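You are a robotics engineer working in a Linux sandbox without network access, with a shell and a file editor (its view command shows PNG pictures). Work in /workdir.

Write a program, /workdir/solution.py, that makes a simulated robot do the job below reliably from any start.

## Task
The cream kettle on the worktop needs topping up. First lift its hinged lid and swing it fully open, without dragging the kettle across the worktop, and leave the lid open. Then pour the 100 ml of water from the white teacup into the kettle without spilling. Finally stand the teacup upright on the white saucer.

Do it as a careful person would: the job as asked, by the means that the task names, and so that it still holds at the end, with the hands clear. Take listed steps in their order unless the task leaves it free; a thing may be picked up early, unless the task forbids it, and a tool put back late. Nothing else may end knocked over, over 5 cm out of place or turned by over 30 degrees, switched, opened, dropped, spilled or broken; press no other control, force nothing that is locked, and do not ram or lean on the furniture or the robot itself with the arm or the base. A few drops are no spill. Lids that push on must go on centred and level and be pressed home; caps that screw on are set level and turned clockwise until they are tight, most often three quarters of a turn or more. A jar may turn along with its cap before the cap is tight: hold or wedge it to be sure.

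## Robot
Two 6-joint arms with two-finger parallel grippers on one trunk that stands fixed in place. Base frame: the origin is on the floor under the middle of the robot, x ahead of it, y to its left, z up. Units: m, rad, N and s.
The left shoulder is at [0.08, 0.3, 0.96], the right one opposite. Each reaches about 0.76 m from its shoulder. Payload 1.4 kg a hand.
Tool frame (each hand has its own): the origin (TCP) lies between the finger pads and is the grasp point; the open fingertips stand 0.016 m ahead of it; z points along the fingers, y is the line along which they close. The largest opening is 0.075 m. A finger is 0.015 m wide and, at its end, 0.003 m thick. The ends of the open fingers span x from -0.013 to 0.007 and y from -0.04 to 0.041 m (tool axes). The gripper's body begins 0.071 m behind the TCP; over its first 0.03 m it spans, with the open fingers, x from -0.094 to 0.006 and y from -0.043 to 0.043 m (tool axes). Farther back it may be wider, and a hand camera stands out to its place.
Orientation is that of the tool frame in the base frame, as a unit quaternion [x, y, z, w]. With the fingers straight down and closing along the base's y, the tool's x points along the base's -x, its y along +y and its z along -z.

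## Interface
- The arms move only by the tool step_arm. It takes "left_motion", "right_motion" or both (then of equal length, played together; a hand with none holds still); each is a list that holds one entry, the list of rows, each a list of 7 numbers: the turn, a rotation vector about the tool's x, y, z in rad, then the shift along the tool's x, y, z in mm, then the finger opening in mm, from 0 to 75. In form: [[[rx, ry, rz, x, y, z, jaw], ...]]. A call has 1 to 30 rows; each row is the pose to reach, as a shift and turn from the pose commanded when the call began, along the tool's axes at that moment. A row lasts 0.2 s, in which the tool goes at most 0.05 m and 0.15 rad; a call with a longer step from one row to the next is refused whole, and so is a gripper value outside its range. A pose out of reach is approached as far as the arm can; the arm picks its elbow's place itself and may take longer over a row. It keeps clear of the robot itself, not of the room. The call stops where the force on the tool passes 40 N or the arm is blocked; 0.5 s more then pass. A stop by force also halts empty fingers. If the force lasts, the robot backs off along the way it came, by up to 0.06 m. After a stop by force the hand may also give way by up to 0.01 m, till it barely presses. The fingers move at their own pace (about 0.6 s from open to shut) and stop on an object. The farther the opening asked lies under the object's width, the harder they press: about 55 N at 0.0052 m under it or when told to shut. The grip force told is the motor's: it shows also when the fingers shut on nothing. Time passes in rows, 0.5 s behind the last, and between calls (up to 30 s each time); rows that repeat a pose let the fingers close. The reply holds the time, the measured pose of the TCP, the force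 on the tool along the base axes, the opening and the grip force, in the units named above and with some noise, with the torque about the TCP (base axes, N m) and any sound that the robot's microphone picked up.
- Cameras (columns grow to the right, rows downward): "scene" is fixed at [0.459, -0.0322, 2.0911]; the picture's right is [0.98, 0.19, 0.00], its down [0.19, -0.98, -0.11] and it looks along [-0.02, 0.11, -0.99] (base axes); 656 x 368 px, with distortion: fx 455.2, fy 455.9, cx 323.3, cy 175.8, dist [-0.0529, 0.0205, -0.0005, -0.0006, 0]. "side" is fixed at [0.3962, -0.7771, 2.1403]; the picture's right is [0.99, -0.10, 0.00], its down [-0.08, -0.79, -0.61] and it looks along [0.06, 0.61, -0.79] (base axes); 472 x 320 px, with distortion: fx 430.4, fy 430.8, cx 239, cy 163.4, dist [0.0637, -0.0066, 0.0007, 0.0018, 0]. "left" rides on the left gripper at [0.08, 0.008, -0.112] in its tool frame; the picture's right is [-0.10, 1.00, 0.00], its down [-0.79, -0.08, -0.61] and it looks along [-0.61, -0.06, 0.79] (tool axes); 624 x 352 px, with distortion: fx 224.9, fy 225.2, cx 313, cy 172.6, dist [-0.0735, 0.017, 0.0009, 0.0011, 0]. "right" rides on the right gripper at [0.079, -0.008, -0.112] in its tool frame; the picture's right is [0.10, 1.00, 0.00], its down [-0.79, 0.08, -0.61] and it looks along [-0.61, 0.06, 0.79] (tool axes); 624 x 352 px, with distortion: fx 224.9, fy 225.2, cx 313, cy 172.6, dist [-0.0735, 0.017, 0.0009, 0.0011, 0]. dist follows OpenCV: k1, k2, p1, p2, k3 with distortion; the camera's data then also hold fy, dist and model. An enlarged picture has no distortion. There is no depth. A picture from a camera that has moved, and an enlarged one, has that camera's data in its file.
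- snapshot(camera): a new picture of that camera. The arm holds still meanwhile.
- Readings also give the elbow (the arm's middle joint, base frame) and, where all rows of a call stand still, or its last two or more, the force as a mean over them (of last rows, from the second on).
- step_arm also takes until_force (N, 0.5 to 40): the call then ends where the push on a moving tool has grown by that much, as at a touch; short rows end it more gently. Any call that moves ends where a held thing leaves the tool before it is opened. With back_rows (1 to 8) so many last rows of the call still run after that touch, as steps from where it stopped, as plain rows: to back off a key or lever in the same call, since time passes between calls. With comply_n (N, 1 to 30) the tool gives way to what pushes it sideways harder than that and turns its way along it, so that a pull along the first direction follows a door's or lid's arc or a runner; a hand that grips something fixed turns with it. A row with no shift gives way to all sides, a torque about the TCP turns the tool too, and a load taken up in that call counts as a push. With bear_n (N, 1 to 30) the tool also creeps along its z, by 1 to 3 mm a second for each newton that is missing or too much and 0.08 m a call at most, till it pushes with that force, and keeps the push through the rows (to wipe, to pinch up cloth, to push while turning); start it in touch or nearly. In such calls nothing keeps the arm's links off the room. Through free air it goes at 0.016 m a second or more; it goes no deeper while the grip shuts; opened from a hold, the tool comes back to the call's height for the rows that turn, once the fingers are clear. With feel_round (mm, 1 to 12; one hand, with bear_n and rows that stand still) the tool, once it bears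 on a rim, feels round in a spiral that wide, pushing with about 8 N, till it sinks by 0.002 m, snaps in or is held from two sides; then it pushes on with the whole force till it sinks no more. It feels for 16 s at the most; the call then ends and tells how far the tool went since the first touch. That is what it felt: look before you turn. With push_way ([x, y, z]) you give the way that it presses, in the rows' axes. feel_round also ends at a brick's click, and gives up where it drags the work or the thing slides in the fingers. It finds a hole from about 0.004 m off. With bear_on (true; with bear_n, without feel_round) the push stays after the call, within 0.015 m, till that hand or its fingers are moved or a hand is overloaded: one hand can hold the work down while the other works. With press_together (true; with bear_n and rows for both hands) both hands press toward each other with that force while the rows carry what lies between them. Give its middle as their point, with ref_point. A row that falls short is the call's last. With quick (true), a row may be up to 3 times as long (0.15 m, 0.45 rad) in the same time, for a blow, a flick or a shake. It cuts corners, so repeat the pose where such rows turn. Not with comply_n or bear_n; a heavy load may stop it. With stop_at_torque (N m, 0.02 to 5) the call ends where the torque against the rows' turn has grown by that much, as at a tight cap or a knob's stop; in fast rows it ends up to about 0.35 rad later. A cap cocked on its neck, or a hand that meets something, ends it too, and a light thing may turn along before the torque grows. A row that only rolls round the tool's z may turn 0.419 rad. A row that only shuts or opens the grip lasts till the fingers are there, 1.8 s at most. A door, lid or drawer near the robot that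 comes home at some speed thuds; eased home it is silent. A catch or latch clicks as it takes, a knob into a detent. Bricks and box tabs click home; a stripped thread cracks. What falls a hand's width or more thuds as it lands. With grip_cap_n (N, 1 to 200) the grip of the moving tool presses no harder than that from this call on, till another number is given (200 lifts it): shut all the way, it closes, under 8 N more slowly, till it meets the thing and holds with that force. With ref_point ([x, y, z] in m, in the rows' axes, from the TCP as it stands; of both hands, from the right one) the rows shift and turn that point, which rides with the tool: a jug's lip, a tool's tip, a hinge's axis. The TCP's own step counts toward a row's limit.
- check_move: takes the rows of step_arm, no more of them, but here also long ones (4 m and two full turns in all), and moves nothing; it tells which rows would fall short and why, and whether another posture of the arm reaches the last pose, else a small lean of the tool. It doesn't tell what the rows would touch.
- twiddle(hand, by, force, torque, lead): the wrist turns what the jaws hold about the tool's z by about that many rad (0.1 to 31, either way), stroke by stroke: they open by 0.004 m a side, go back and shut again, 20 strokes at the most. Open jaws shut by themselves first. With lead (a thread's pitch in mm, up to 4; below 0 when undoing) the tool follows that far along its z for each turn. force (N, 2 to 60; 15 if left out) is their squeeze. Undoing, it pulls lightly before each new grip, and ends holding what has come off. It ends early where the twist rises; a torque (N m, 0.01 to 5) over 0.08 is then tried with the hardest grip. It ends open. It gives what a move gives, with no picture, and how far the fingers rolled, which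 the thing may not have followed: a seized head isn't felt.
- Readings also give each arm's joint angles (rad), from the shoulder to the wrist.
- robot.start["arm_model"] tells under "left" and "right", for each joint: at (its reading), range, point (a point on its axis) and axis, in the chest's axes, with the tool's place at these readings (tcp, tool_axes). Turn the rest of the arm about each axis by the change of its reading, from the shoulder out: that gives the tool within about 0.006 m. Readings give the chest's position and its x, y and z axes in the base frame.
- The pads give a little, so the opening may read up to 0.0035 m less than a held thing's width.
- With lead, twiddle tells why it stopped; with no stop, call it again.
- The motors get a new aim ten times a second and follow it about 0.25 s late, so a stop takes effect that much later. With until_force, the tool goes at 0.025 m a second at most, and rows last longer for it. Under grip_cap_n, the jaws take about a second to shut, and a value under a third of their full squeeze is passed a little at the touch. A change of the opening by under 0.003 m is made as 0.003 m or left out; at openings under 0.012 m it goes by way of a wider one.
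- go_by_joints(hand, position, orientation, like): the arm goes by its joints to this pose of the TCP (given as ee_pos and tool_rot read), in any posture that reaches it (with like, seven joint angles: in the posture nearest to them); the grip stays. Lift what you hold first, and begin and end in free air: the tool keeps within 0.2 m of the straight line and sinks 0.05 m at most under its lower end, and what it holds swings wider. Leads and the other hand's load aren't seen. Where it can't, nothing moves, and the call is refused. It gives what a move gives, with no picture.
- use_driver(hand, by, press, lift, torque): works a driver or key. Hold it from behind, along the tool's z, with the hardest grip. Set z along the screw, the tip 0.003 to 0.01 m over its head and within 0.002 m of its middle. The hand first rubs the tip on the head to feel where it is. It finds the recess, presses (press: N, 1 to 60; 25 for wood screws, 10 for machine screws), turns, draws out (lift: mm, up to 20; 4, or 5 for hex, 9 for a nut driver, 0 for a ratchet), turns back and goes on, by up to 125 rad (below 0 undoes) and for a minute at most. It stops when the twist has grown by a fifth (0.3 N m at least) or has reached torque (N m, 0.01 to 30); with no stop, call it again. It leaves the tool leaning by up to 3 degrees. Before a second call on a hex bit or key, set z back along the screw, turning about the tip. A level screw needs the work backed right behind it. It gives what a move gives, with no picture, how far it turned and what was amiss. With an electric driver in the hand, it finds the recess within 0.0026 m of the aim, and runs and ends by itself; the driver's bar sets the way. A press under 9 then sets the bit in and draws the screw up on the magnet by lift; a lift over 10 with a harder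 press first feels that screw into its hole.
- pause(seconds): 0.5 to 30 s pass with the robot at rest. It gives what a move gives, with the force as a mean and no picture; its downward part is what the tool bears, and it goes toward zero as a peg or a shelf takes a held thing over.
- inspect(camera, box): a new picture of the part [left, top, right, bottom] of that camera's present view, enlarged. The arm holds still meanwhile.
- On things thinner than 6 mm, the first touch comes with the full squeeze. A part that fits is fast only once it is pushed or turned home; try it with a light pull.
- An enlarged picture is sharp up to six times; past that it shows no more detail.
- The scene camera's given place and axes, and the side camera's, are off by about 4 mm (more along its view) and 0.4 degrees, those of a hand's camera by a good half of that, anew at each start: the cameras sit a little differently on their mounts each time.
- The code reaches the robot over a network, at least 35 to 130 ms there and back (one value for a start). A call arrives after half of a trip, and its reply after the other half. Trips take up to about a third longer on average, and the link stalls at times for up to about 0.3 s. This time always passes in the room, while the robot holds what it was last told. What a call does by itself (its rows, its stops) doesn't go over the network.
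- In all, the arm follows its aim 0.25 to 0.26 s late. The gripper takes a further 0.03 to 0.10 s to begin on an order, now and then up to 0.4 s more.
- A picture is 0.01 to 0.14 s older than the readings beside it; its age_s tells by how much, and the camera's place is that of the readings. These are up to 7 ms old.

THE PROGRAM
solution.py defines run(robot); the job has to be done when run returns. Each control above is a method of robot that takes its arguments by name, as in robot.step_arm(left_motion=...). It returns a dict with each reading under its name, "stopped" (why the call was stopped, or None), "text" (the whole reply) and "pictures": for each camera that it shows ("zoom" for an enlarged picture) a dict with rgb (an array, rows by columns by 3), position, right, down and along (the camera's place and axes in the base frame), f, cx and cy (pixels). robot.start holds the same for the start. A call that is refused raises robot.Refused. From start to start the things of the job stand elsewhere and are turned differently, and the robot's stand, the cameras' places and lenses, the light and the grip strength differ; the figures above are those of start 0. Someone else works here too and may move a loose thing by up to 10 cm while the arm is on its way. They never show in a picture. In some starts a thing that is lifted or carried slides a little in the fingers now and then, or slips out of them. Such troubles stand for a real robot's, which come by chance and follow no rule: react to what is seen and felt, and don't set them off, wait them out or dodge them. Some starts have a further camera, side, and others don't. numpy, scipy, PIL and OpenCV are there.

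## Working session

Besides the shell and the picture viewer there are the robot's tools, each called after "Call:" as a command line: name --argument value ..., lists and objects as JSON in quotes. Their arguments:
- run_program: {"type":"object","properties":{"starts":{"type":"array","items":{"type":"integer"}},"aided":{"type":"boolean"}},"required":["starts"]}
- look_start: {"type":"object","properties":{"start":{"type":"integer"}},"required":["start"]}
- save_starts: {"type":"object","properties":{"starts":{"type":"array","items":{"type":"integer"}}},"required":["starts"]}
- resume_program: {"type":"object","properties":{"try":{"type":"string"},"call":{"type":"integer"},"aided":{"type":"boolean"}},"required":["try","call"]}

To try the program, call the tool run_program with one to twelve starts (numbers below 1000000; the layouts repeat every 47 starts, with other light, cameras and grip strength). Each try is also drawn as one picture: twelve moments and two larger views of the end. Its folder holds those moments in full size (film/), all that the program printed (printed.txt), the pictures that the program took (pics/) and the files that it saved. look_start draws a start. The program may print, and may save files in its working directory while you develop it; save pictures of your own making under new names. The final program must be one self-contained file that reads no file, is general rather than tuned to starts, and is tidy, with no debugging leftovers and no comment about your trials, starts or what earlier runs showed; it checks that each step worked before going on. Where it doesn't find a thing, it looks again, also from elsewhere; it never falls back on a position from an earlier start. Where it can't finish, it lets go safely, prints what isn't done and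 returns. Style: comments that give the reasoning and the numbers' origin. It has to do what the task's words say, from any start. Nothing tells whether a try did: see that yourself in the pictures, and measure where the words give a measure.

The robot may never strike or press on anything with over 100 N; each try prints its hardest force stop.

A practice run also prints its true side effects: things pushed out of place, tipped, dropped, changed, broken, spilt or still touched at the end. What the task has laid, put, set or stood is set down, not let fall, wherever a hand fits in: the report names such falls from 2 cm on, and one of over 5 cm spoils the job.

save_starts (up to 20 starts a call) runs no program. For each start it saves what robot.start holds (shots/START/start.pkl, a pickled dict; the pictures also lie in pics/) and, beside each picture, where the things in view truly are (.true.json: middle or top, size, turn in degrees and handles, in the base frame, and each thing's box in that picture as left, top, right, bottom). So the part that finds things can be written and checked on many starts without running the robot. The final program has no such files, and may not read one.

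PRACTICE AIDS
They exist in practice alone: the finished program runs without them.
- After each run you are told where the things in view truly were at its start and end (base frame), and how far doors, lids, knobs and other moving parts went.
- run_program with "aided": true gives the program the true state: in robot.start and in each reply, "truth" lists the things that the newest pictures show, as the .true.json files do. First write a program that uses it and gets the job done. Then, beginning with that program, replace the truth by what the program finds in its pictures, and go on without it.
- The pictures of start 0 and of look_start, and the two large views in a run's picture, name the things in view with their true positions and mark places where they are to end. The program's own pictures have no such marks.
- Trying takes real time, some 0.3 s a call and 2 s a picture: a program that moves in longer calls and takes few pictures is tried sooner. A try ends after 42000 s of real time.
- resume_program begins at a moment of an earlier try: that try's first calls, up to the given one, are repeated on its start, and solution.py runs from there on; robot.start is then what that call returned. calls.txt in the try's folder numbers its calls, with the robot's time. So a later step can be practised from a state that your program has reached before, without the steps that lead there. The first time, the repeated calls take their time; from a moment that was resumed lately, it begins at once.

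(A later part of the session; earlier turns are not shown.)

```bash
cd /workdir && cat src/b_sight.py
```

```text
# ---------------------------------------------------------------------------- seeing
# A thing is drawn as convex parts: (frame it rides on, tone, points). Its outline in a picture is
# where the tone changes, and a fit moves that outline onto the picture's edges. PLAIN parts (the
# shiny spout and inside) and HIDDEN ones (the robot) only cover what lies behind them.

DARK, CREAM, WHITE, PLAIN, HIDDEN = 1, 2, 3, 4, 5


def model_parts():
    """For each thing its round parts, the same with those that tell how it is turned, and what the
    open lid lays bare."""
    round_dome, dome = turned(LID_PROFILE), turned(LID_PROFILE)
    cut = dome[:, 0] < LID_FRONT
    dome[cut, 2] = np.minimum(dome[cut, 2], 0.2005)
    dome[cut, 0] = LID_FRONT
    head = turned([(0.009, -KNOB_HALF), (KNOB_R, -0.002), (KNOB_R, 0.002), (0.009, KNOB_HALF)], 24, KNOB)
    stem = turned([(0.005, -0.014), (0.005, -KNOB_HALF)], 12, KNOB)
    paddle = block((-0.0127, 0.0127), (-0.0127, 0.0127), (-0.002, 0.002)) @ rot(Z, -SWITCH_YAW) + SWITCH
    spout = np.array([SPOUT_TIP, [LID_FRONT, 0.04, KETTLE_TOP], [LID_FRONT, -0.04, KETTLE_TOP], [-0.06, 0, 0.17]])
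    # Many rings, so that the body keeps its shape where only some of it is ahead of a camera.
    heights = np.linspace(KETTLE_FOOT, KETTLE_TOP, 12)
    radii = np.interp(heights, [KETTLE_FOOT, 0.03, 0.11, KETTLE_TOP], [0.0776, 0.0771, 0.0687, KETTLE_TOP_R])
    body = turned(zip(radii, heights))
    foot = turned([(KETTLE_FOOT_R - 0.0004, 0.0), (KETTLE_FOOT_R, KETTLE_FOOT)])
    saucer = turned([(0.04, 0.0), (SAUCER_R, SAUCER_TOP - 0.0015), (SAUCER_R, SAUCER_TOP - 0.0005)], 64)
    cup_bar = [CUP_HANDLE_R, CUP_HANDLE_HALF_WIDTH, CUP_HANDLE_R]
    round_parts = {"kettle": [("kettle", DARK, foot), ("kettle", CREAM, body), ("lid", DARK, round_dome)],
                   "cup": [("cup", WHITE, turned(CUP_PROFILE))],
                   "saucer": [("saucer", WHITE, saucer)]}
    plug = np.maximum(turned([(PLUG_R, LID_UNDERSIDE), (PLUG_R, KETTLE_TOP)]), [LID_FRONT + 0.003, -1, 0])
    bare = [("kettle", PLAIN, turned([(KETTLE_TOP_R, KETTLE_TOP + 0.0005)])), ("lid", DARK, plug)]
    kettle = round_parts["kettle"][:2] + [("kettle", PLAIN, spout), ("kettle", DARK, paddle)]
    kettle += [("kettle", DARK, rod(a, b, KETTLE_HANDLE_R)) for a, b in zip(KETTLE_HANDLE, KETTLE_HANDLE[1:])]
    kettle += [("lid", DARK, part) for part in (dome, head, stem)]
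    cup = round_parts["cup"] + [("handle", WHITE, rod(a, b, cup_bar)) for a, b in zip(CUP_HANDLE, CUP_HANDLE[1:])]
    return round_parts, dict(round_parts, kettle=kettle, cup=cup), bare


ROUND_PARTS, PARTS, BARE_PARTS = model_parts()
FITTING = {"kettle": "lid", "cup": "handle"}       # parts that ride on frames of their own


def gripper_parts(jaw):
    """The gripper's convex parts in its tool frame, as measured in pictures."""
    parts = [block((-0.094, 0.006), (-0.043, 0.043), (-0.085, -0.062)),
             rod(np.array([-0.044, 0, -0.1]), np.array([-0.044, 0, -0.17]), 0.03)]
    for s in (1, -1):
        finger = np.concatenate([block((-0.009, 0.007), (0.0, 0.003), (0.017,)),
                                 block((-0.094, 0.007), (0.0, 0.026), (-0.05, -0.066))])
        parts.append((finger + [0, jaw / 2, 0]) * [1, s, 1])
    return parts


class Picture:
    """One picture with its camera's data and the readings of that moment."""

    def __init__(self, camera, data, joints, jaws):
        self.camera, self.joints, self.jaws = camera, joints, jaws
        self.pose = frame(np.array([data["right"], data["down"], data["along"]]).T, data["position"])
        self.focal = np.array([data["f"], data.get("fy", data["f"])])
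        self.centre = np.array([data["cx"], data["cy"]])
        self.dist = np.asarray(data.get("dist", np.zeros(5)), float)
        self.lab = cv2.cvtColor(np.asarray(data["rgb"], np.float32) / 255, cv2.COLOR_RGB2Lab)
        self.size = np.array(self.lab.shape[1::-1])
        # Worktop and walls fill most of any view, and the dark parts have under half their lightness.
        light = cv2.GaussianBlur(self.lab[..., 0], (0, 0), 0.8)
        self.paleness = np.clip((light / np.percentile(light, 80) - 0.5) / 0.2, 0, 1)[..., None]
        self.slopes = {}

    def pixels(self, pose, points):
        """Where points appear with the camera at pose (OpenCV's lens model), and their depth."""
        local = (points - pose[:3, 3]) @ pose[:3, :3]
        xy = local[..., :2] / np.maximum(local[..., 2:], 0.01)
        x, y = xy[..., 0], xy[..., 1]
        k1, k2, p1, p2, k3 = self.dist
        r2 = np.minimum(x * x + y * y, 4.0)     # the polynomial holds only within the field of view
        gain = 1 + r2 * (k1 + r2 * (k2 + r2 * k3))
        bent = np.stack([x * gain + 2 * p1 * x * y + p2 * (r2 + 2 * x * x),
                         y * gain + 2 * p2 * x * y + p1 * (r2 + 2 * y * y)], -1)
        return bent * self.focal + self.centre, local[..., 2]

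    def inside(self, uv, border=3):
        return ((uv >= border) & (uv <= self.size - 1 - border)).all(-1)

    def at(self, image, uv):
        """An image's values at uv, interpolated."""
        flat = uv.reshape(-1, 2).astype(np.float32)
        count = len(flat)
        flat = np.resize(flat, (count // 1024 + 1, 1024, 2))    # remap takes maps of limited width
        values = cv2.remap(image, flat, None, cv2.INTER_LINEAR, borderMode=cv2.BORDER_REPLICATE)
        return values.reshape(-1, image.shape[2])[:count].reshape(uv.shape[:-1] + image.shape[2:])

    def slope(self, blur):
        """Gradients of lightness and of yellowness, in units of the picture's own grain."""
        if blur not in self.slopes:
            layers = []
            for channel, least in ((0, 0.12), (2, 0.1)):
                smooth = cv2.GaussianBlur(self.lab[..., channel], (0, 0), blur)
                pair = np.stack(np.gradient(smooth)[::-1], -1)
                layers.append(pair / max(2 * np.percentile(np.abs(pair), 40), least / blur))
            self.slopes[blur] = np.concatenate(layers, -1).astype(np.float32)
        return self.slopes[blur]

    def edge(self, uv, normal, tone, blur):
        """Strength of the edge that a part of this tone would make at uv, less what runs across it."""
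        g = self.at(self.slope(blur), uv)
        light = g[..., 0] * normal[..., 0] + g[..., 1] * normal[..., 1]
        yellow = g[..., 2] * normal[..., 0] + g[..., 3] * normal[..., 1]
        across = np.abs(g[..., 0] * normal[..., 1] - g[..., 1] * normal[..., 0])
        strength = np.where(tone == DARK, (light - across) / 4,
                            np.where(tone == CREAM, -yellow, np.abs(light) - 2 * across))
        return np.maximum(strength, 0)

    def shade_fits(self, uv, normal, tone, blur):
        """From 0 to 1: whether it is as dark or as pale just inside the outline as the tone asks."""
        pale = self.at(self.paleness, uv - (1 + blur) * normal)[..., 0]
        return np.where(tone == DARK, 1 - 0.8 * pale, 0.2 + 0.8 * pale)

    def agreement(self, uv, normal, tone, blur):
        """From 0 to 1 for each outline point; capped, so that one hard edge can't outvote the rest."""
        strength = self.edge(uv, normal, tone, blur)
        return strength / (strength + 2.0) * self.shade_fits(uv, normal, tone, blur) * self.inside(uv)


class Outline:
    """The visible outline of some parts: the frame each point rides on, its place there, its look."""

    def __init__(self, picture, camera, frames, parts, hidden=(), spacing=4.0):
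        layers = [(name, tone, points, carry(frames[name], points)) for name, tone, points in parts]
        layers += [("", HIDDEN, None, points) for points in hidden]
        eye = camera[:3, 3]

        def distance(layer):
            # Parts stacked on one axis hide each other in the order of their height from the eye.
            points = layer[3]
            way = np.r_[points[:, :2].mean(0), np.clip(eye[2], points[:, 2].min(), points[:, 2].max())] - eye
            return np.linalg.norm(way) + 0.3 * max(way[2], 0.0)

        layers.sort(key=distance, reverse=True)
        labels = np.full(picture.size[::-1], -1, np.int16)
        drawn = []
        for index, (name, tone, points, world) in enumerate(layers):
            uv, depth = picture.pixels(camera, world)
            ahead = depth > 0.015
            if ahead.sum() < 3:
                continue
            uv = np.clip(uv[ahead], -2000, 2000)
            hull = cv2.convexHull(uv.astype(np.float32), returnPoints=False)[:, 0]
            cv2.fillConvexPoly(labels, np.round(uv[hull] * 8).astype(np.int32), index, shift=3)
            if tone >= PLAIN:
                cv2.polylines(labels, [np.round(uv[hull]).astype(np.int32)], True, index, 4)
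                continue
            ends = np.r_[hull, hull[0]]
            run = np.linalg.norm(np.diff(np.clip(uv[ends], 0, picture.size), axis=0), axis=1)
            run = np.r_[0, np.cumsum(run + 1e-6)]
            steps = np.arange(0, run[-1], max(spacing, run[-1] / 150))
            local = np.stack([np.interp(steps, run, points[ahead][ends, k]) for k in range(3)], -1)
            way = unit(np.diff(uv[ends], axis=0))[np.searchsorted(run, steps, "right") - 1]
            drawn.append((index, name, tone, local, np.stack([way[:, 1], -way[:, 0]], -1)))

        self.labels, self.size = labels, picture.size
        self.tones = np.array([layer[1] for layer in layers] + [0])
        self.owners = np.array([layer[0] for layer in layers] + [""])
        columns = [(np.zeros(0, "U6"), np.zeros(0, int), np.zeros((0, 3)), np.zeros((0, 2)))]
        for index, name, tone, local, normal in drawn:
            uv = picture.pixels(camera, carry(frames[name], local))[0]
            within, beyond = self.label(uv - 1.5 * normal), self.label(uv + 2 * normal)
            behind = self.tones[beyond]
            shows = picture.inside(uv) & (within == index) & (behind < PLAIN)
            shows &= (behind != tone) | ((tone == WHITE) & (self.owners[beyond] != name))
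            # Where a pale part ends in front of a dark one, the edge looks like the dark one's.
            flipped = (behind == DARK)[shows]
            columns.append((np.full(len(flipped), name), np.where(flipped, DARK, tone), local[shows],
                            np.where(flipped[:, None], -1, 1) * normal[shows]))
        self.rides, self.tone, self.local, self.normal = (np.concatenate(c) for c in zip(*columns))

    def label(self, uv):
        spot = np.clip(np.round(uv).astype(int), 0, self.size - 1)
        return self.labels[spot[..., 1], spot[..., 0]]

    def of(self, thing):
        return (self.rides == thing) | (self.rides == FITTING.get(thing))

    def points(self, frames):
        world = np.empty_like(self.local)
        for name in set(self.rides):
            mine = self.rides == name
            world[mine] = carry(frames[name], self.local[mine])
        return world


CHANCE = 0.2        # the agreement that an outline finds where there is nothing but grain

# The new estimate; for each thing the share of its visible outline that lies on edges, with that
# outline's length in pixels; and by how many standard deviations the estimate would change.
Fit = namedtuple("Fit", "mean cov support surprise")


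def six(across, up, lean, turn):
    """Spreads of a pose: level shift, upward shift, lean and turn about the upright."""
    return np.array([across, across, up, lean, lean, turn])


class Sight:
    """An iterated Kalman filter over the things' poses and the errors of the arms and cameras."""

    # Constant joint offsets, a shift at the arm's foot and one at the tool, and the elbow's sag
    # explain the hands' true poses to about 2 mm and 0.35 degrees; "play" stands for the rest and
    # fades as the arm moves on. The cameras' spreads are those that the robot's description gives.
    PLAY = deg([0.15, 0.15, 0.2, 0.3, 0.3, 0.3])
    ARM_SPREADS = {"joints": deg([0.8, 1.0, 2.2, 3.5, 2.2, 3.0]), "foot": np.full(3, 0.012),
                   "tool": np.full(3, 0.004), "sag": deg([1.0]), "play": PLAY,
                   "mount": six(0.0015, 0.002, deg(0.25), deg(0.25))}
    FIXED_CAMERA = six(0.004, 0.007, deg(0.4), deg(0.4))

    def __init__(self):
        spreads = {thing: np.full(6, 1e-4) for thing in PARTS}
        spreads["lid"] = np.array([1e-3])
        spreads.update({camera: self.FIXED_CAMERA for camera in ("scene", "side")})
        spreads.update({(hand, k): v for hand in SIDE for k, v in self.ARM_SPREADS.items()})
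        ends = np.cumsum([len(v) for v in spreads.values()])
        self.slot = {k: np.arange(e - len(v), e) for (k, v), e in zip(spreads.items(), ends)}
        self.mean = np.zeros(ends[-1])
        self.cov = np.diag(np.concatenate(list(spreads.values())) ** 2)
        self.base = {}          # the pose from which each known thing's six numbers count
        self.holder = None      # the hand whose tool frame carries the cup's base pose
        self.seen_at = {}
        self.random = np.random.default_rng(0)

    # ---- what is known

    def reset(self, key, spread, value=0.0):
        i = self.slot[key]
        self.cov[i, :] = self.cov[:, i] = 0.0
        self.cov[i, i], self.mean[i] = np.square(spread), value

    def loosen(self, key, spread):
        """Allow for a change: spread is one for each number, or rows of changes that go together."""
        changes = np.diag(spread) if np.ndim(spread) == 1 else spread
        self.cov[np.ix_(self.slot[key], self.slot[key])] += changes.T @ changes

    def put(self, thing, pose, spread, holder=None):
        self.base[thing] = pose
        self.reset(thing, np.maximum(spread, 1e-4))
        if thing == "cup":
            self.holder = holder

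    def spread(self, key):
        return np.sqrt(self.cov.diagonal()[self.slot[key]])

    @property
    def lid(self):
        return float(self.mean[self.slot["lid"]][0])

    def pose(self, thing, x=None):
        """A thing's pose in the base frame; for a held cup, in the holder's tool frame."""
        return self.base[thing] @ small_pose((self.mean if x is None else x)[self.slot[thing]])

    def parts(self, thing):
        return PARTS[thing] + (BARE_PARTS if thing == "kettle" and self.lid > deg(20) else [])

    def offsets(self, hand, q, x):
        # The sag goes with the forearm's lever about the elbow.
        error = x[self.slot[hand, "joints"]] + x[self.slot[hand, "play"]] + np.zeros_like(q)
        error[..., 2] += x[self.slot[hand, "sag"]][0] * np.sin(q[..., 1] + q[..., 2] - FOREARM_BEND)
        return error

    def arm(self, hand, q, x=None):
        """Like forward(), but where the arm truly is at these joint readings."""
        x = self.mean if x is None else x
        tool, joints, axis = forward(hand, q + self.offsets(hand, q, x))
        foot = x[self.slot[hand, "foot"]]
        return shift(foot) @ tool @ shift(x[self.slot[hand, "tool"]]), joints + foot, axis

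    def readings_for(self, hand, T):
        """Like solve(), but the joint readings at which the tool truly has these poses."""
        x = self.mean
        q = solve(hand, shift(-x[self.slot[hand, "foot"]]) @ T @ shift(-x[self.slot[hand, "tool"]]))
        readings = q[0] - self.offsets(hand, q[0], x)
        room = np.minimum(readings - JOINT_LOW, JOINT_HIGH - readings).min(-1)
        return readings, np.minimum(np.minimum(room, q[1]), readings[..., 2] - FOREARM_BEND - LEAST_ELBOW)

    def frames(self, joints, x=None):
        x = self.mean if x is None else x
        frames = {thing: self.pose(thing, x) for thing in self.base}
        if "kettle" in frames:
            frames["lid"] = frames["kettle"] @ lid_swing(x[self.slot["lid"]][0])
        if self.holder:
            frames["cup"] = self.arm(self.holder, joints[self.holder], x)[0] @ frames["cup"]
        return dict(frames, handle=frames.get("cup"))

    def camera(self, picture, x=None):
        x, name = self.mean if x is None else x, picture.camera
        if name not in SIDE:
            return picture.pose @ small_pose(x[self.slot[name]])
        q = picture.joints[name]
        mount = inverse(forward(name, q)[0]) @ picture.pose @ small_pose(x[self.slot[name, "mount"]])
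        return self.arm(name, q, x)[0] @ mount

    def robot_parts(self, picture):
        parts = []
        for hand in SIDE:
            tool, joints, _ = self.arm(hand, picture.joints[hand])
            parts += [carry(tool, part) for part in gripper_parts(picture.jaws[hand])]
            if hand != picture.camera:
                parts += [rod(a, b, 0.045) for a, b in zip(joints, joints[1:])]
                parts.append(rod(*carry(tool, CAMERA_STALK), 0.019))
        return parts

    # ---- fitting

    def fade_play(self, picture):
        for hand in SIDE:
            q, i = picture.joints[hand], self.slot[hand, "play"]
            kept = np.exp(-np.linalg.norm(q - self.seen_at.get(hand, q)) / 0.8)
            self.mean[i] *= kept
            self.cov[i, :] *= kept
            self.cov[:, i] *= kept
            self.cov[i, i] += (1 - kept ** 2) * self.PLAY ** 2
            self.seen_at[hand] = q

    def fit(self, picture, things):
        """Fit these things to a picture; the estimate itself stays as it is."""
        self.fade_play(picture)
        named = list(things) + [FITTING[thing] for thing in things if thing in FITTING]
        keys = [key for key in named + [picture.camera] if key in self.slot]
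        for hand in sorted({picture.camera, self.holder if "cup" in things else None} & set(SIDE)):
            keys += [(hand, k) for k in self.ARM_SPREADS]
        active = np.concatenate([self.slot[k] for k in keys])
        prior = self.cov[np.ix_(active, active)]
        stiffness = np.linalg.inv(prior)
        gain = self.cov[:, active] @ stiffness
        hidden = self.robot_parts(picture)
        parts = [p for thing in things for p in self.parts(thing)]
        parts += [(n, PLAIN, p) for thing in self.base if thing not in (*things, "saucer") for n, _, p in PARTS[thing]]

        def linearise(change, spacing):
            x = self.mean + gain @ change
            outline = Outline(picture, self.camera(picture, x), self.frames(picture.joints, x), parts, hidden, spacing)

            def where(x):
                return picture.pixels(self.camera(picture, x), outline.points(self.frames(picture.joints, x)))

            uv, depth = where(x)
            slopes = [(where(x + 1e-5 * (np.arange(len(x)) == i))[0] - uv) / 1e-5 for i in active]
            return outline, uv, picture.focal[0] / np.maximum(depth, 0.02) / 1000, np.stack(slopes, -1)

        # Coarse to fine: random draws from what is still possible, scored on blurred edges.
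        change, cloud, nothing = np.zeros(len(active)), prior, Fit(self.mean, self.cov, dict.fromkeys(named, (0.0, 0)), 0.0)
        for blur, draws in ((4.0, 4000), (2.5, 2000), (1.5, 1000), (1.0, 600)):
            outline, uv, _, J = linearise(change, 6.0)
            if len(uv) < 10:
                return nothing
            tried = self.random.standard_normal((draws, len(active))) @ np.linalg.cholesky(cloud).T
            tried[0] = 0.0
            moved = uv + (tried @ J.reshape(-1, len(active)).T).reshape(draws, -1, 2)
            cost = (((change + tried) @ stiffness) * (change + tried)).sum(1)
            score = picture.agreement(moved, outline.normal, outline.tone, blur).sum(1)
            along = np.einsum("pi,pij->pj", outline.normal, J)
            pinned = np.linalg.inv(stiffness + 2 * along.T @ along / len(uv) / blur ** 2)
            # Only the part of the best draw that shows in the picture is kept; the rest is chance.
            shows = along.T @ along
            change = np.linalg.solve(stiffness + shows, shows @ (change + tried[np.argmax(score - 0.1 * cost)]))
            cloud = (pinned + pinned.T) / 2

        # Then Gauss-Newton on the nearest edge along each point's normal. A point is good to half
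        # a pixel or half a millimetre, and the errors of neighbouring points go together.
        for reach in (4.0, 3.0, 2.0, 2.0):
            outline, uv, per_mm, J = linearise(change, 4.0)
            if len(uv) < 10:
                return nothing
            noise = np.maximum(0.6, 0.5 * per_mm)
            offsets = noise[:, None] * np.linspace(-1.5, 1.5, 25) * reach
            normal, tone = outline.normal[:, None], outline.tone[:, None]
            strength = picture.edge(uv[:, None] + offsets[..., None] * normal, normal, tone, 0.8)
            peak = strength.argmax(1)
            miss = offsets[np.arange(len(uv)), peak]
            found = (peak > 0) & (peak < 24) & (strength.max(1) > 1.5)
            found &= picture.shade_fits(uv, outline.normal, outline.tone, 1.0) > 0.3
            along = np.einsum("pi,pij->pj", outline.normal, J)
            step = np.zeros(len(active))
            for _ in range(4):
                weight = found / (1 + ((miss - along @ step) / noise) ** 2) / noise ** 2 / 6
                information = stiffness + along.T @ (weight[:, None] * along)
                step = np.linalg.solve(information, along.T @ (weight * miss) - stiffness @ change)
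            change = change + step
        found &= np.abs(miss - along @ step) < 2 * noise
        cov = self.cov - gain @ (prior - np.linalg.inv(information)) @ gain.T
        # Dark before a dark background says little either way.
        blind = (outline.tone == DARK) & (picture.at(picture.paleness, uv + np.array([-2, 2])[:, None, None]
                                                     * outline.normal).max(0)[:, 0] < 0.1)
        votes = np.where(blind & ~found, 0.3, 1.0)
        support = {t: (found[outline.of(t)].sum() / max(votes[outline.of(t)].sum(), 1), 4 * votes[outline.of(t)].sum())
                   for t in named}
        return Fit(self.mean + gain @ change, (cov + cov.T) / 2, support, np.sqrt(change @ stiffness @ change))

    # ---- searching

    def water(self, picture, places):
        """How much greener (Lab units) than its rim the inside of a cup at these places looks:
        3 to 6 with water in it, about 0 without. It needs a view from well above."""
        camera = self.camera(picture)
        inside, rim = (picture.at(picture.lab, picture.pixels(camera, places[:, None] + turned([ring], 12))[0])
                       for ring in ((0.012, 0.045), (CUP_R, CUP_TOP)))
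        return np.median(rim[..., 1], 1) - np.median(inside[..., 1], 1)

    def handle_marks(self, picture, turns):
        """For each of these turns of the cup about its axis, by how many pixels more of its handle's
        outline lies on edges than would by chance."""
        camera, frames, hidden = self.camera(picture), self.frames(picture.joints), self.robot_parts(picture)
        if "kettle" in frames:
            hidden += [carry(frames[name], points) for name, _, points in PARTS["kettle"]]
        marks = []
        for turn in turns:
            frames["handle"] = frames["cup"] @ frame(rot(Z, turn))
            outline = Outline(picture, camera, frames, PARTS["cup"], hidden, 2.0)
            mine = outline.rides == "handle"
            uv, normal = picture.pixels(camera, outline.points(frames)[mine])[0], outline.normal[mine]
            votes = picture.agreement(uv + np.array([-1.5, 0, 1.5])[:, None, None] * normal, normal, WHITE, 1.2)
            marks.append(2.0 * (votes.max(0) - CHANCE).sum())
        return np.array(marks)

    def front_edge(self, picture):
        """x of the worktop's front edge: the first line across a view from above on the way from the
        kettle to the robot. The worktop's grain makes steps of up to 2 Lab units, the edge 9 or more."""
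        nearest = self.pose("kettle")[0, 3]
        xs, ys = np.arange(nearest, nearest - 0.5, -0.002), np.arange(-0.3, 0.3, 0.005)
        uv = picture.pixels(self.camera(picture), block(xs, ys, (WORKTOP,)))[0].reshape(len(xs), len(ys), 2)
        lab = cv2.blur(picture.at(picture.lab, uv), (5, 1))
        steps = np.median(np.linalg.norm(lab[4:] - lab[:-4], axis=-1) * picture.inside(uv[4:]), axis=1)
        first = np.argmax(steps > 4.0)
        return xs[2 + first + np.argmax(steps[first:first + 4])] if steps[first] > 4.0 else None

    def search(self, picture, thing, low, high, count=3, full=False):
        """The likeliest poses of a standing thing between two corners, best first, with scores."""
        camera, frames = self.camera(picture), self.frames(picture.joints)
        hidden = self.robot_parts(picture)
        hidden += [carry(frames[n], p) for other in self.base if other != thing and other != "saucer"
                   for n, _, p in PARTS[other]]

        def scores(x, y, yaw, parts, shifts, blur):
            pose = standing(x, y, yaw)
            own = {thing: pose, "handle": pose, "lid": pose @ lid_swing(self.lid)}
            outline = Outline(picture, camera, own, parts, (), 4.0)
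            if len(outline.local) < 10:
                return np.zeros((2, len(shifts)))
            pick = np.linspace(0, len(outline.local) - 1, min(len(outline.local), 200)).astype(int)
            uv = picture.pixels(camera, outline.points(own)[pick] + shifts[:, None])[0]
            seen = picture.inside(uv) & (cover.label(uv) < 0)
            votes = picture.agreement(uv, outline.normal[pick], outline.tone[pick], blur) * seen
            # What is hidden neither counts for a place nor fully against it.
            share = votes.sum(1) / (0.5 * seen.sum(1) + 0.5 * len(pick))
            if full and picture.camera not in SIDE:
                share *= np.clip(self.water(picture, shifts + [x, y, WORKTOP]) / 2.0, 0.4, 1.0)
            return share, (votes - CHANCE * seen).mean(1) * len(outline.local)

        cover = Outline(picture, camera, {}, [], hidden)
        middle = np.r_[(np.asarray(low) + high) / 2, WORKTOP]
        per_m = picture.focal[0] / np.linalg.norm(middle - camera[:3, 3])
        pace, tile = 0.003, 0.12
        blur = float(np.clip(np.round(per_m * pace * 0.6, 1), 1.0, 3.0))
        round_parts = [p for p in ROUND_PARTS[thing] if p[0] != "lid" or self.lid < deg(10)]
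        shifts = block(*[np.arange(-tile / 2, tile / 2, pace)] * 2, (0.0,))
        spots, marks = [], []
        for x, y in zip(*grid(*(np.arange(a + tile / 2, b + tile / 2, tile) for a, b in zip(low, high)))):
            spots.append(shifts[:, :2] + [x, y])
            marks.append(scores(x, y, 0.0, round_parts, shifts, blur)[0])
        spots, marks = np.concatenate(spots), np.concatenate(marks)
        marks[(spots > high).any(1)] = 0.0
        results = []
        near = block(*[np.arange(-0.014, 0.0141, 0.002)] * 2, (0.0,))
        yaws = deg(np.arange(0, 360, 6)) if len(PARTS[thing]) > 1 else [0.0]
        for _ in range(count):
            spot = spots[marks.argmax()]
            marks[np.linalg.norm(spots - spot, axis=1) < 0.025] = 0.0
            # The turn that explains the most edges wins, or hiding the handle would do as well.
            shares, totals = np.stack([scores(*spot, yaw, self.parts(thing), near, blur) for yaw in yaws], 1)
            i, j = np.unravel_index(totals.argmax(), totals.shape)
            results.append((shares[i, j], standing(*(spot + near[j, :2]), yaws[i])))
        return sorted(results, key=lambda result: -result[0])
```

```bash
cd /workdir && cat src/d_l_lid_plans.py src/e_rig.py; cat t_open.py; cat dev/trace.py
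```

```text
# ---------------------------------------------------------------------------- choosing how to open the lid
# The lid has a catch that takes more than the kettle weighs, so one hand holds the kettle down while
# the other frees the lid. From there it swings easily, in a grip chosen anew, and it stays up only at
# its stop. Where the knob leaves the arm's reach on the way, the other hand pushes on from underneath.

PARK = {hand: solve(hand, frame(aim(0.9 * SIDE[hand], 0.8, 0), [0.25, 0.55 * SIDE[hand], 1.12]))[0] for hand in SIDE}
KNOB_JAW, HANDLE_JAW = 0.045, 0.046         # 11 mm to spare on each side
KNOB_IN_HAND = np.array([-0.002, 0.0, 0.005])   # well on the pads, with the fingertips 2 mm or more over the lid
FINGERTIP = np.array([0.003, 0.0, 0.014])
SPOUT_TOP = np.array([-0.065, 0.0, 0.1955])     # where FINGERTIP is when it bears on the middle of the spout
SWING = np.r_[deg([9, 17, 23, 30, 40, 50, 60, 71]), LID_OPEN]
STAND_OFF = 0.055


def ease(space, clear, least=0.004):
    """Worth of a pose, up to 2: more than 0.4 rad and 18 mm to spare are of no further use."""
    worth = np.minimum(space, 0.4) / 0.4 + np.minimum(clear, 0.018) / 0.018
    return np.where((space > JOINT_ROOM) & (clear > least), worth, -np.inf)


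def backed(poses, distance):
    return poses @ shift([0, 0, -distance])


def raised(poses, height):
    return shift(height * Z) @ poses


def on_knob(grip, angle):
    """Tool pose in the kettle's frame. A grip is an azimuth, the fingers' tilt to the shut lid, and
    the rate at which that tilt changes as the lid swings, the knob pivoting between the pads."""
    azimuth, tilt, pivot = np.moveaxis(np.asarray(grip), -1, 0)
    return lid_swing(angle) @ frame(aim(azimuth, tilt + pivot * angle, 0.0), KNOB) @ shift(-KNOB_IN_HAND)


def knob_ease(room, grips, angle):
    """Worth of having the hand in these grips with the lid at this angle."""
    poses, balls = on_knob(grips, angle), hand_balls(2 * KNOB_R)
    worth = ease(*rate(room, room.poses["kettle"] @ poses, KNOB_JAW, touching=("knob", "lid"), lid=angle)[1:])
    over_lid = (to_lid(carry(inverse(lid_swing(angle)) @ poses, balls[:, :3])) - balls[:, 3]).min(-1)
    return np.where(over_lid > 0.001, worth, -np.inf)


def knob_grips(room, pivots):
    """All grips with these pivots that the hand can come to, and their worth so far."""
    grips = np.stack(grid(deg(np.arange(0, 360, 7.5)), deg([52, 62, 72, 80, 87, 93, 98]), pivots), -1)
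    worth = ease(*rate(room, room.poses["kettle"] @ backed(on_knob(grips, 0.0), STAND_OFF), KNOB_JAW, lid=0.0)[1:])
    grips, worth = grips[np.isfinite(worth)], worth[np.isfinite(worth)]
    return grips, np.minimum(worth, knob_ease(room, grips, 0.0))


def steepness(grips):
    """The price of steep fingers, which hold less of the knob's rim, and of those that point upward,
    which reach up to 28 mm farther but skim the lid."""
    return 0.6 * np.maximum(deg(72) - grips[:, 1], 0) + 1.2 * np.maximum(grips[:, 1] - deg(87), 0)


# How to hold the kettle down: its name, the opening on the way, the point of contact in the tool
# frame, and in the kettle's frame the force for each newton of pull on the knob and a point on its
# line. That line meets the foot well ahead of its middle, so that the kettle stands flat before the
# catch gives and after. At the handle this takes a torque, which the pads pass on.
Hold = namedtuple("Hold", "name jaw point force through")
ON_SPOUT = Hold("spout", 0.0, FINGERTIP, np.array([0.19, 0.0, -1.1]), SPOUT_TOP)
ON_HANDLE = Hold("handle", HANDLE_JAW, -0.003 * X, -0.85 * Z, -0.05 * X)


def holding_poses():
    """For each hold, tool poses in the kettle's frame, the poses from which they are reached, their worth."""
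    azimuth, tilt, roll = grid(deg(np.arange(0, 360, 7.5)), deg([45, 55, 65, 75, 83, 92, 102]), deg([0, -35, 35, -70, 70]))
    # Fingers that point upward reach farthest; they end short of the middle and lie on the spout's rim.
    upward = np.maximum(tilt - deg(83), 0)[:, None] / deg(19)
    spots = SPOUT_TOP + upward * (0.006 * Z - 0.008 * heading(azimuth))
    spout = frame(aim(azimuth, tilt, roll), spots) @ shift(-ON_SPOUT.point)
    yield ON_SPOUT, spout, raised(backed(spout, 0.02), 0.025), 1.0 - 0.2 * np.abs(roll) - 1.5 * upward[:, 0]
    # The pads lie flat on the handle's upper bar, as near to the kettle as they can.
    azimuth, tilt, side, x = grid(deg(np.arange(90, 271, 7.5)), deg([35, 45, 55, 65, 75, 85, 97]), [1, -1], [0.088, 0.096, 0.104])
    fingers = aim(azimuth, tilt, 0.0)[..., 2]
    closing = side[:, None] * unit(np.cross(X, fingers))
    bar = np.c_[x, 0 * x, np.interp(x, *KETTLE_HANDLE[:3, ::2].T)]
    handle = frame(np.stack([np.cross(closing, fingers), closing, fingers], -1), bar) @ shift(-ON_HANDLE.point)
    yield ON_HANDLE, handle, backed(handle, STAND_OFF), 25 * (0.088 - x) - 1.5 * np.maximum(tilt - deg(75), 0)


def plan_unlatching(sight, edge):
    """The best pair: the hand and grip for the knob, the other hand's hold, its pose and where that begins."""
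    kettle, best, plan = sight.pose("kettle"), -np.inf, None
    for hand in SIDE:
        room, holds = Room(sight, other(hand), edge, PARK[hand]), []
        for hold, poses, starts, worth in holding_poses():
            worth = worth + np.minimum(ease(*rate(room, kettle @ starts, hold.jaw, lid=0.0)[1:]),
                                       ease(*rate(room, kettle @ poses, hold.jaw, lid=deg(6),
                                                  touching=("kettle",) * (hold is ON_SPOUT))[1:]))
            keep = np.argsort(-worth)[:min(np.isfinite(worth).sum(), 150)]
            holds += [(hold, poses[keep], starts[keep], worth[keep])] * (len(keep) > 0)
        room = Room(sight, hand, edge, PARK[other(hand)])
        grips, worth = knob_grips(room, [0.0])
        # Only fingers that come along the hinge can twist the knob, which helps before the catch gives
        # and keeps the lid from flying up after.
        worth = np.minimum(worth, knob_ease(room, grips, deg(9))) - steepness(grips) - 2.5 * np.cos(grips[:, 0]) ** 2
        for i in np.argsort(-worth):
            if worth[i] + 3.0 <= best:
                break
            poses = on_knob(grips[i], 0.0)
            stops = sight.readings_for(hand, kettle @ np.array([backed(poses, STAND_OFF), poses, on_knob(grips[i], deg(12))]))[0]
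            for hold, poses, starts, alone in holds:
                both = np.min([ease(*rate(Room(sight, other(hand), edge, q, KNOB_JAW), kettle @ poses, hold.jaw, lid=0.0,
                                          touching=("kettle",))[1:]) for q in stops], 0) + alone + worth[i] - 2.0
                if both.max() > best:
                    best, k = both.max(), both.argmax()
                    plan = (hand, grips[i], hold, poses[k], starts[k])
    return plan


def under_lid(push, angle):
    """Poses in the kettle's frame at which shut fingers just bear the lid from below. A push is the
    tool's azimuth, tilt and roll, and how far from the hinge and to the side it ends on the lid."""
    azimuth, tilt, roll, last, side = np.moveaxis(np.asarray(push), -1, 0)
    radius = 0.085 + (last - 0.085) * np.clip(angle / LID_OPEN, 0, 1)
    lid, balls = lid_swing(angle), hand_balls(0.0)
    spot = lid @ shift(np.stack([HINGE[0] - radius, side, LID_UNDERSIDE + 0 * side], -1))
    poses = frame(aim(azimuth, tilt, roll), spot[..., :3, 3]) @ shift(-FINGERTIP)
    p = carry(inverse(lid) @ poses, balls[:, :3])
    beneath = np.maximum(np.hypot(p[..., 0], p[..., 1]) - LID_R, LID_FRONT - p[..., 0]) < balls[:, 3]
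    depth = np.where(beneath, p[..., 2] + balls[:, 3] - LID_UNDERSIDE, 0.0).max(-1)
    return shift(-depth[..., None] * lid[:3, 2]) @ poses


def plan_push(room, start):
    """The best push that takes the lid over at the angle start, with its worth."""
    kettle = room.poses["kettle"]
    pushes = np.stack(grid(deg(np.arange(-82.5, 83, 7.5)), deg([65, 80, 92, 104]), deg([0, -45, 45, -80, 80]),
                           [0.08, 0.055, 0.035], [0.0, -0.025, 0.025]), -1)
    alone = Room(room.sight, room.hand, room.edge, PARK[other(room.hand)])
    stages = [(alone, angle, 0.0) for angle in np.linspace(LID_OPEN + deg(4), start, 4)]
    worth = np.full(len(pushes), np.inf)
    for where, angle, back in stages + [(room, start - deg(3), 0.0), (room, start - deg(3), STAND_OFF)]:
        pushes, worth = pushes[worth > -np.inf], worth[worth > -np.inf]
        poses = under_lid(pushes, angle)
        here = ease(*rate(where, kettle @ backed(poses, back), 0.0, touching=("lid", "knob"), lid=angle)[1:])
        # The fingertip, and not an edge farther back, should do the pushing.
        tips = carry(inverse(lid_swing(angle)) @ poses, FINGERTIP[None])[:, 0]
        worth = np.minimum(worth, here - 20 * np.maximum(LID_UNDERSIDE - tips[:, 2] - 0.006, 0))
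        if not np.isfinite(worth).any():
            return -np.inf, None
    worth += 6 * (pushes[:, 3] - 0.08) - 4 * np.abs(pushes[:, 4])
    return worth.max(), pushes[worth.argmax()]


def plan_swing(sight, edge):
    """The best hand and grip to swing the freed lid, how far they get, and the push for the rest."""
    kettle, options = sight.pose("kettle"), []
    for hand in SIDE:
        room = Room(sight, hand, edge, PARK[other(hand)])
        grips, worth = knob_grips(room, np.r_[np.arange(-1.2, 0.1, 0.15), 0.15, 0.35, 0.6])
        for angle in SWING:
            grips, worth = grips[np.isfinite(worth)], worth[np.isfinite(worth)]
            worth = np.minimum(worth, knob_ease(room, grips, angle))
            # Going all the way is worth most; a pivoting grip is less sure.
            total = worth + (2.5 if angle == LID_OPEN else 2.5 * min(angle, 0.7)) - steepness(grips)
            total -= 0.35 * np.abs(grips[:, 2]) * angle
            for azimuth in np.unique(grips[np.isfinite(total), 0]) if angle > deg(15) else ():
                i = np.argmax(np.where(grips[:, 0] == azimuth, total, -np.inf))
                options.append((total[i], hand, grips[i], angle))

    best, plan = -np.inf, None
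    for worth, hand, grip, reach in sorted(options, key=lambda option: -option[0])[:30]:
        if worth <= best:
            break
        push = None
        if reach < LID_OPEN:
            q = sight.readings_for(hand, kettle @ on_knob(grip, reach))[0]
            value, push = plan_push(Room(sight, other(hand), edge, q, KNOB_JAW), reach)
            worth += (value - 2.0) / 2
        if worth > best:
            best, plan = worth, (hand, grip, reach, push)
    return plan


# ---------------------------------------------------------------------------- the robot

# N m for 1 rad, from how far each joint gave way under the forces that the robot reported.
JOINT_STIFFNESS = np.array([80.0, 80.0, 80.0, 10.0, 10.0, 10.0])


class Setback(Exception):
    """A step didn't work; the message says why."""


def timed(path, clock, times):
    return np.stack([np.interp(times, clock, joint) for joint in np.transpose(path)], -1)


class Rig:
    """The robot's calls, in terms of joint paths, true poses and pictures."""

    def __init__(self, robot):
        self.robot, self.reading, self.sight = robot, robot.start, Sight()
        self.jaw = {hand: JAW_OPEN for hand in SIDE}
        self.fixed_cameras = [c for c in ("scene", "side") if c in robot.start["pictures"]]

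    def joints(self, hand):
        return np.delete(np.array(self.reading[hand + "_joint angles"], float), 2)

    def tool(self, hand):
        return self.sight.arm(hand, self.joints(hand))[0]

    def width(self, hand):
        return self.reading[hand + "_width"]

    def note(self, reply):
        if "left_joint angles" in reply and "right_joint angles" in reply:
            self.reading = reply
        return reply

    def wrap(self, camera, data):
        return Picture(camera, data, {h: self.joints(h) for h in SIDE}, {h: self.width(h) for h in SIDE})

    def snapshot(self, camera):
        return self.wrap(camera, self.note(self.robot.snapshot(camera=camera))["pictures"][camera])

    def close_up(self, camera, point, radius):
        """A fixed camera's enlarged picture of a ball round point; None if that's out of its view."""
        whole = self.wrap(camera, self.robot.start["pictures"][camera])
        uv, depth = whole.pixels(self.sight.camera(whole), np.asarray(point)[None])
        half = radius * whole.focal[0] / depth[0]
        if not whole.inside(uv[0], 0):
            return None
        box = np.r_[np.maximum(uv[0] - half, 0), np.minimum(uv[0] + half, whole.size)]
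        reply = self.note(self.robot.inspect(camera=camera, box=[int(round(v)) for v in box]))
        return self.wrap(camera, reply["pictures"]["zoom"])

    def send(self, moves, **options):
        """moves gives each hand's poses and the pose from which they count. Rows count from the last
        command, so counting from the measured pose keeps the lead that sag and friction need."""
        for hand, (poses, origin) in moves.items():
            steps = inverse(origin) @ poses
            jaw = np.full(len(steps), 1000 * self.jaw[hand])
            options[hand + "_motion"] = [np.c_[to_vector(steps[:, :3, :3]), 1000 * steps[:, :3, 3], jaw].tolist()]
        stopped = self.note(self.robot.step_arm(**options))["stopped"]
        if stopped:
            raise Setback("the arm stopped (%s)" % stopped)

    def follow(self, hand, path, speed=0.2, spin=0.6, start=None):
        """Run along a joint path from start, or from where the arm is, easing in and out."""
        path = np.r_[[self.joints(hand) if start is None else start], path]
        poses = forward(hand, path)[0]
        distance, angle = gap(poses[:-1], poses[1:])
        clock = np.r_[0, np.cumsum(np.maximum(distance / speed, angle / spin) + 1e-6)]
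        # Rows last 0.2 s; the pace rises over the first three of a call and falls over its last three.
        calls = int(clock[-1] / 0.2 / 26) + 1
        count = int(np.ceil(clock[-1] / calls / 0.2)) + 3
        pace = np.minimum(np.minimum(np.arange(1, count + 1), np.arange(count, 0, -1)), 4.0)
        origin = poses[0]
        for call in range(calls):
            times = (call + np.cumsum(pace) / pace.sum()) * clock[-1] / calls
            rows = forward(hand, timed(path, clock, times))[0]
            self.send({hand: (rows, origin)})
            origin = rows[-1]

    def play(self, keys):
        """Take both hands as fast as rows allow through joint commands; the first are the present ones."""
        poses = {hand: forward(hand, q)[0] for hand, q in keys.items()}
        distance, angle = np.max([gap(p[:-1], p[1:]) for p in poses.values()], 0)
        clock = np.r_[0, np.cumsum(np.maximum(distance / 0.045, angle / 0.135) // 1 + 1)]
        times = np.arange(1, clock[-1] + 1)
        self.send({hand: (forward(hand, timed(q, clock, times))[0], poses[hand][0]) for hand, q in keys.items()})

    def readings(self, hand, poses):
        q, space = self.sight.readings_for(hand, poses)
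        if space.min() < -0.3:
            raise Setback("the %s arm can't reach that far" % hand)
        return q

    def glide(self, hand, pose, speed=0.06, spin=0.35):
        """Go straight to a true tool pose."""
        self.follow(hand, self.readings(hand, between(self.tool(hand), pose, 12)[1:]), speed, spin)

    def settle(self, hand, pose, within=0.0015, tries=4):
        """Friction leaves the tool some millimetres short; ask for the rest until it is there."""
        for _ in range(tries):
            distance, angle = gap(self.tool(hand), pose)
            if distance < within and angle < deg(2):
                break
            self.glide(hand, pose)

    def lead(self, hand, force=(0, 0, 0), at=(0, 0, 0), torque=(0, 0, 0)):
        """How far the joints' command has to lead for the hand to exert a torque, and a force at a point
        of its tool frame. Leading in the joints, unlike along the force, adds no sideways push."""
        q = self.joints(hand)
        tool, nudged = forward(hand, q)[0], forward(hand, q + 1e-6 * np.eye(6))[0]
        slopes = np.c_[nudged[:, :3, 3] - tool[:3, 3], to_vector(nudged[:, :3, :3] @ tool[:3, :3].T)] / 1e-6
        return slopes @ np.r_[force, torque + np.cross(tool[:3, :3] @ at, force)] / JOINT_STIFFNESS

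    def lean(self, hand, force, at=(0, 0, 0)):
        self.follow(hand, np.linspace(0, 1, 8)[1:, None] * self.lead(hand, force, at) + self.joints(hand), 0.05, 0.3)

    def set_jaw(self, hand, jaw):
        if jaw != self.jaw[hand]:
            self.jaw[hand] = jaw
            self.send({hand: (np.tile(np.eye(4), (6, 1, 1)), np.eye(4))})
import show,core as S,numpy as np,sys,cv2
from mont import mont
ims=[];tags=[]
for run in sys.argv[1:]:
    L=show.load(run); n=0; o=run
    for i,e in enumerate(L):
        T={t['name']:t for t in e['truth'] or []}
        if e['cam'] in S.SIDE or np.any(e['pic'].get('dist',0)) or T.get('kettle lid',{}).get('now',0)<70: continue
        s,P,rgb=show.restore(e)
        if np.linalg.norm(P.pixels(s.camera(P),s.pose('kettle')[None,:3,3]+[0,0,.1])[0]-P.size/2)>40: continue
        s.loosen('kettle',S.six(.002,0,0,.03)); s.reset('lid',S.deg(5),S.deg(77))
        f=s.fit(P,['kettle']); s.mean,s.cov=f.mean,f.cov
        o+=' | %s %.1f+-%.1f %.2f/%d'%(e['cam'],np.degrees(s.lid),np.degrees(s.spread('lid')[0]),*f.support['lid'])
        ims.append(cv2.resize(show.draw(s,P,rgb,['kettle'],fit=False),None,fx=.8,fy=.8,interpolation=cv2.INTER_AREA)); tags.append(run[9:])
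        n+=1
        if n==2: break
    print(o)
mont(ims,4,'/tmp/m.png',tags)


import pickle,time
np.set_printoptions(precision=3,suppress=True,linewidth=170)
LOG=[]; TR=open('trace.txt','w'); CALLS=[0]; DEPTH=[0]
def say(*a): print('%3d'%CALLS[0],' '*DEPTH[0],*a,file=TR,flush=True)
STATES={}; JOB=[None]; LASTS=[None]
def keep_state():
    j=JOB[0]
    if j is None: return
    S=j.sight; d={k:v for k,v in j.__dict__.items() if k not in('robot','reading','sight','grip')}
    d['grip']=j.grip and [i for i,g in enumerate(CUP_GRIPS) if g is j.grip][0]
    b=pickle.dumps((d,(S.mean,S.cov,S.base,S.holder,S.seen_at)))
    if b!=LASTS[0]: STATES[CALLS[0]]=LASTS[0]=b
_init=Job.__init__
def _i(self,robot): _init(self,robot); JOB[0]=self
Job.__init__=_i
class Counting:
    def __init__(s,r): s.r=r; s.start=r.start; s.Refused=r.Refused
    def __getattr__(s,n):
        def f(**k):
            keep_state(); out=getattr(s.r,n)(**k); CALLS[0]+=1; s.last=out
            ex=[l for l in out['text'].split('\n') if l and not l.startswith(('left_','right_','chest','stopped: None','time','taken')) and 'joints allow' not in l] if n in('step_arm','pause') else []
            if ex: say('   !',ex)
            return out
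        return f
_wrap=Rig.wrap
def _w(self,camera,data):
    P=_wrap(self,camera,data); P.idx=-1
    if not any(data is d for d in self.robot.start['pictures'].values()):
        P.idx=len(LOG); S=self.sight
        d=dict(data); d['rgb']=cv2.imencode('.png',np.asarray(data['rgb'],np.uint8))[1]
        LOG.append(dict(cam=camera,pic=d,tag='',truth=self.robot.last.get('truth'),joints=P.joints,jaws=P.jaws,state=(S.mean.copy(),S.cov.astype(np.float64),dict(S.base),S.holder,dict(S.seen_at))))
        P.truth=LOG[-1]['truth']
    return P
Rig.wrap=_w
_fit=Sight.fit
def _f(self,P,things):
    r=_fit(self,P,things); ex=''
    T={t['name']:t for t in getattr(P,'truth',None) or []}
    if 'kettle lid' in T and 'kettle' in things: ex+=' LID %s %s'%(T['kettle lid']['now'],T['kettle lid']['pivot'])
    if 'teacup' in T and 'cup' in things:
        C=self.frames(P.joints,r[0])['cup']; ex+=' CUP err %s tilt %.0f/%s'%(np.round(1000*((C@[.013,0,.031,1])[:3]-T['teacup']['centre'])),np.degrees(np.arccos(min(C[2,2],1))),T['teacup']['tilt'])
    say('fit',P.idx,P.camera,' '.join('%s %.2f/%d'%(k,*v) for k,v in r[2].items() if v[1])+' z%.1f'%r[3]+ex); return r
Sight.fit=_f
def traced(cls,name,after=None):
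    f=getattr(cls,name)
    def g(self,*a,**k):
        say(name,*[x for x in a if isinstance(x,str)]); DEPTH[0]+=1
        try:
            r=f(self,*a,**k)
            if after: say('=',after(self,r,*a))
            return r
        except Exception as e: say('RAISED',repr(e)); raise
        finally: DEPTH[0]-=1
    setattr(cls,name,g)
def _p(T): return '%s %.0f'%(T[:3,3],np.degrees(np.arctan2(T[1,0],T[0,0])))
traced(Scout,'find',lambda s,r,t:_p(s.sight.pose(t)))
traced(Scout,'reach',lambda s,r,h,t,a,g,j:np.round(1000*(inverse(s.sight.pose(t))@s.tool(h)-g)[:3,3],1))
traced(Job,'hold_kettle',lambda s,r,h,hold,*a:((inverse(s.sight.pose('kettle'))@s.tool(h)@np.r_[hold.point,1])[:3],s.width(h)))
traced(Job,'take_cup',lambda s,r,p:(p.picks[0],s.width(s.sight.holder),s.sight.mean[s.sight.slot['cup']]))
traced(Job,'put_cup',lambda s,r,p:_p(s.cup()))
traced(Job,'lid_is_open',lambda s,r:r); traced(Job,'work_catch')
traced(Job,'swing',lambda s,r,h,p,a,b,m:'%.1f'%np.degrees(m()))
for n in ('survey','open_lid','unlatch','push_lid','pour','tip_cup','serve','lower_and_release','clear_hands','give_up'): traced(Job,n)
_ck=Job.check_knob
def _c(s,h):
    K=inverse(s.sight.pose('kettle')); ex=''
    if 'truth' in s.robot.start and SPY: s.robot.snapshot(camera='scene'); T={t['name']:t for t in s.robot.last['truth']}; l,k=T.get('kettle lid',{}),T.get('kettle',{}); ex='TRUE lid %s piv %s tilt %s yaw %s'%(l.get('now'),l.get('pivot'),k.get('tilt'),k.get('yaw'))
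    say('knob w%.0f'%(1000*s.width(h)),'a%.1f'%np.degrees(s.knob_angle(h)),*[np.round(1000*(K@s.tool(x))[:3,3]).astype(int) for x in (h,other(h))],'roll %.0f'%np.degrees(np.arcsin(s.tool(h)[2,1])),ex)
    _ck(s,h)
Job.check_knob=_c
_lean=Rig.lean
def _l(s,h,f,*at): a=s.tool(h); _lean(s,h,f,*at); say('lean',h,f,np.round(1000*(s.tool(h)-a)[:3,3],1))
Rig.lean=_l
_pu=plan_unlatching; _ps=plan_swing
def plan_unlatching(*a):
    p=_pu(*a); say('plan',p and (p[0],np.round(p[1]*[57.3,57.3,1]),p[2].name,p[3][:3,2])); return p
def plan_swing(*a):
    p=_ps(*a); say('plan',p and (p[0],p[1]*[57.3,57.3,1],'%.0f'%np.degrees(p[2]),p[3])); return p
_hm=Sight.handle_marks
def _h(s,P,t):
    m=_hm(s,P,t); i=m.argmax(); far=np.abs((t-t[i]+np.pi)%(2*np.pi)-np.pi)>0.35
    say('marks',P.idx,P.camera,'now %.0f best %.0f at %.0f other %.0f'%(m[[-1,0,1]].max(),m[i],np.degrees(t[i]),m[far].max())); return m
Sight.handle_marks=_h
SPY=False
_run=run
def run(robot):
    try: (experiment if 'experiment' in globals() else _run)(Counting(robot))
    except Setback as e: print('SETBACK',e)
    finally: pickle.dump(LOG,open('log.pkl','wb')); pickle.dump(STATES,open('states.pkl','wb'))
```

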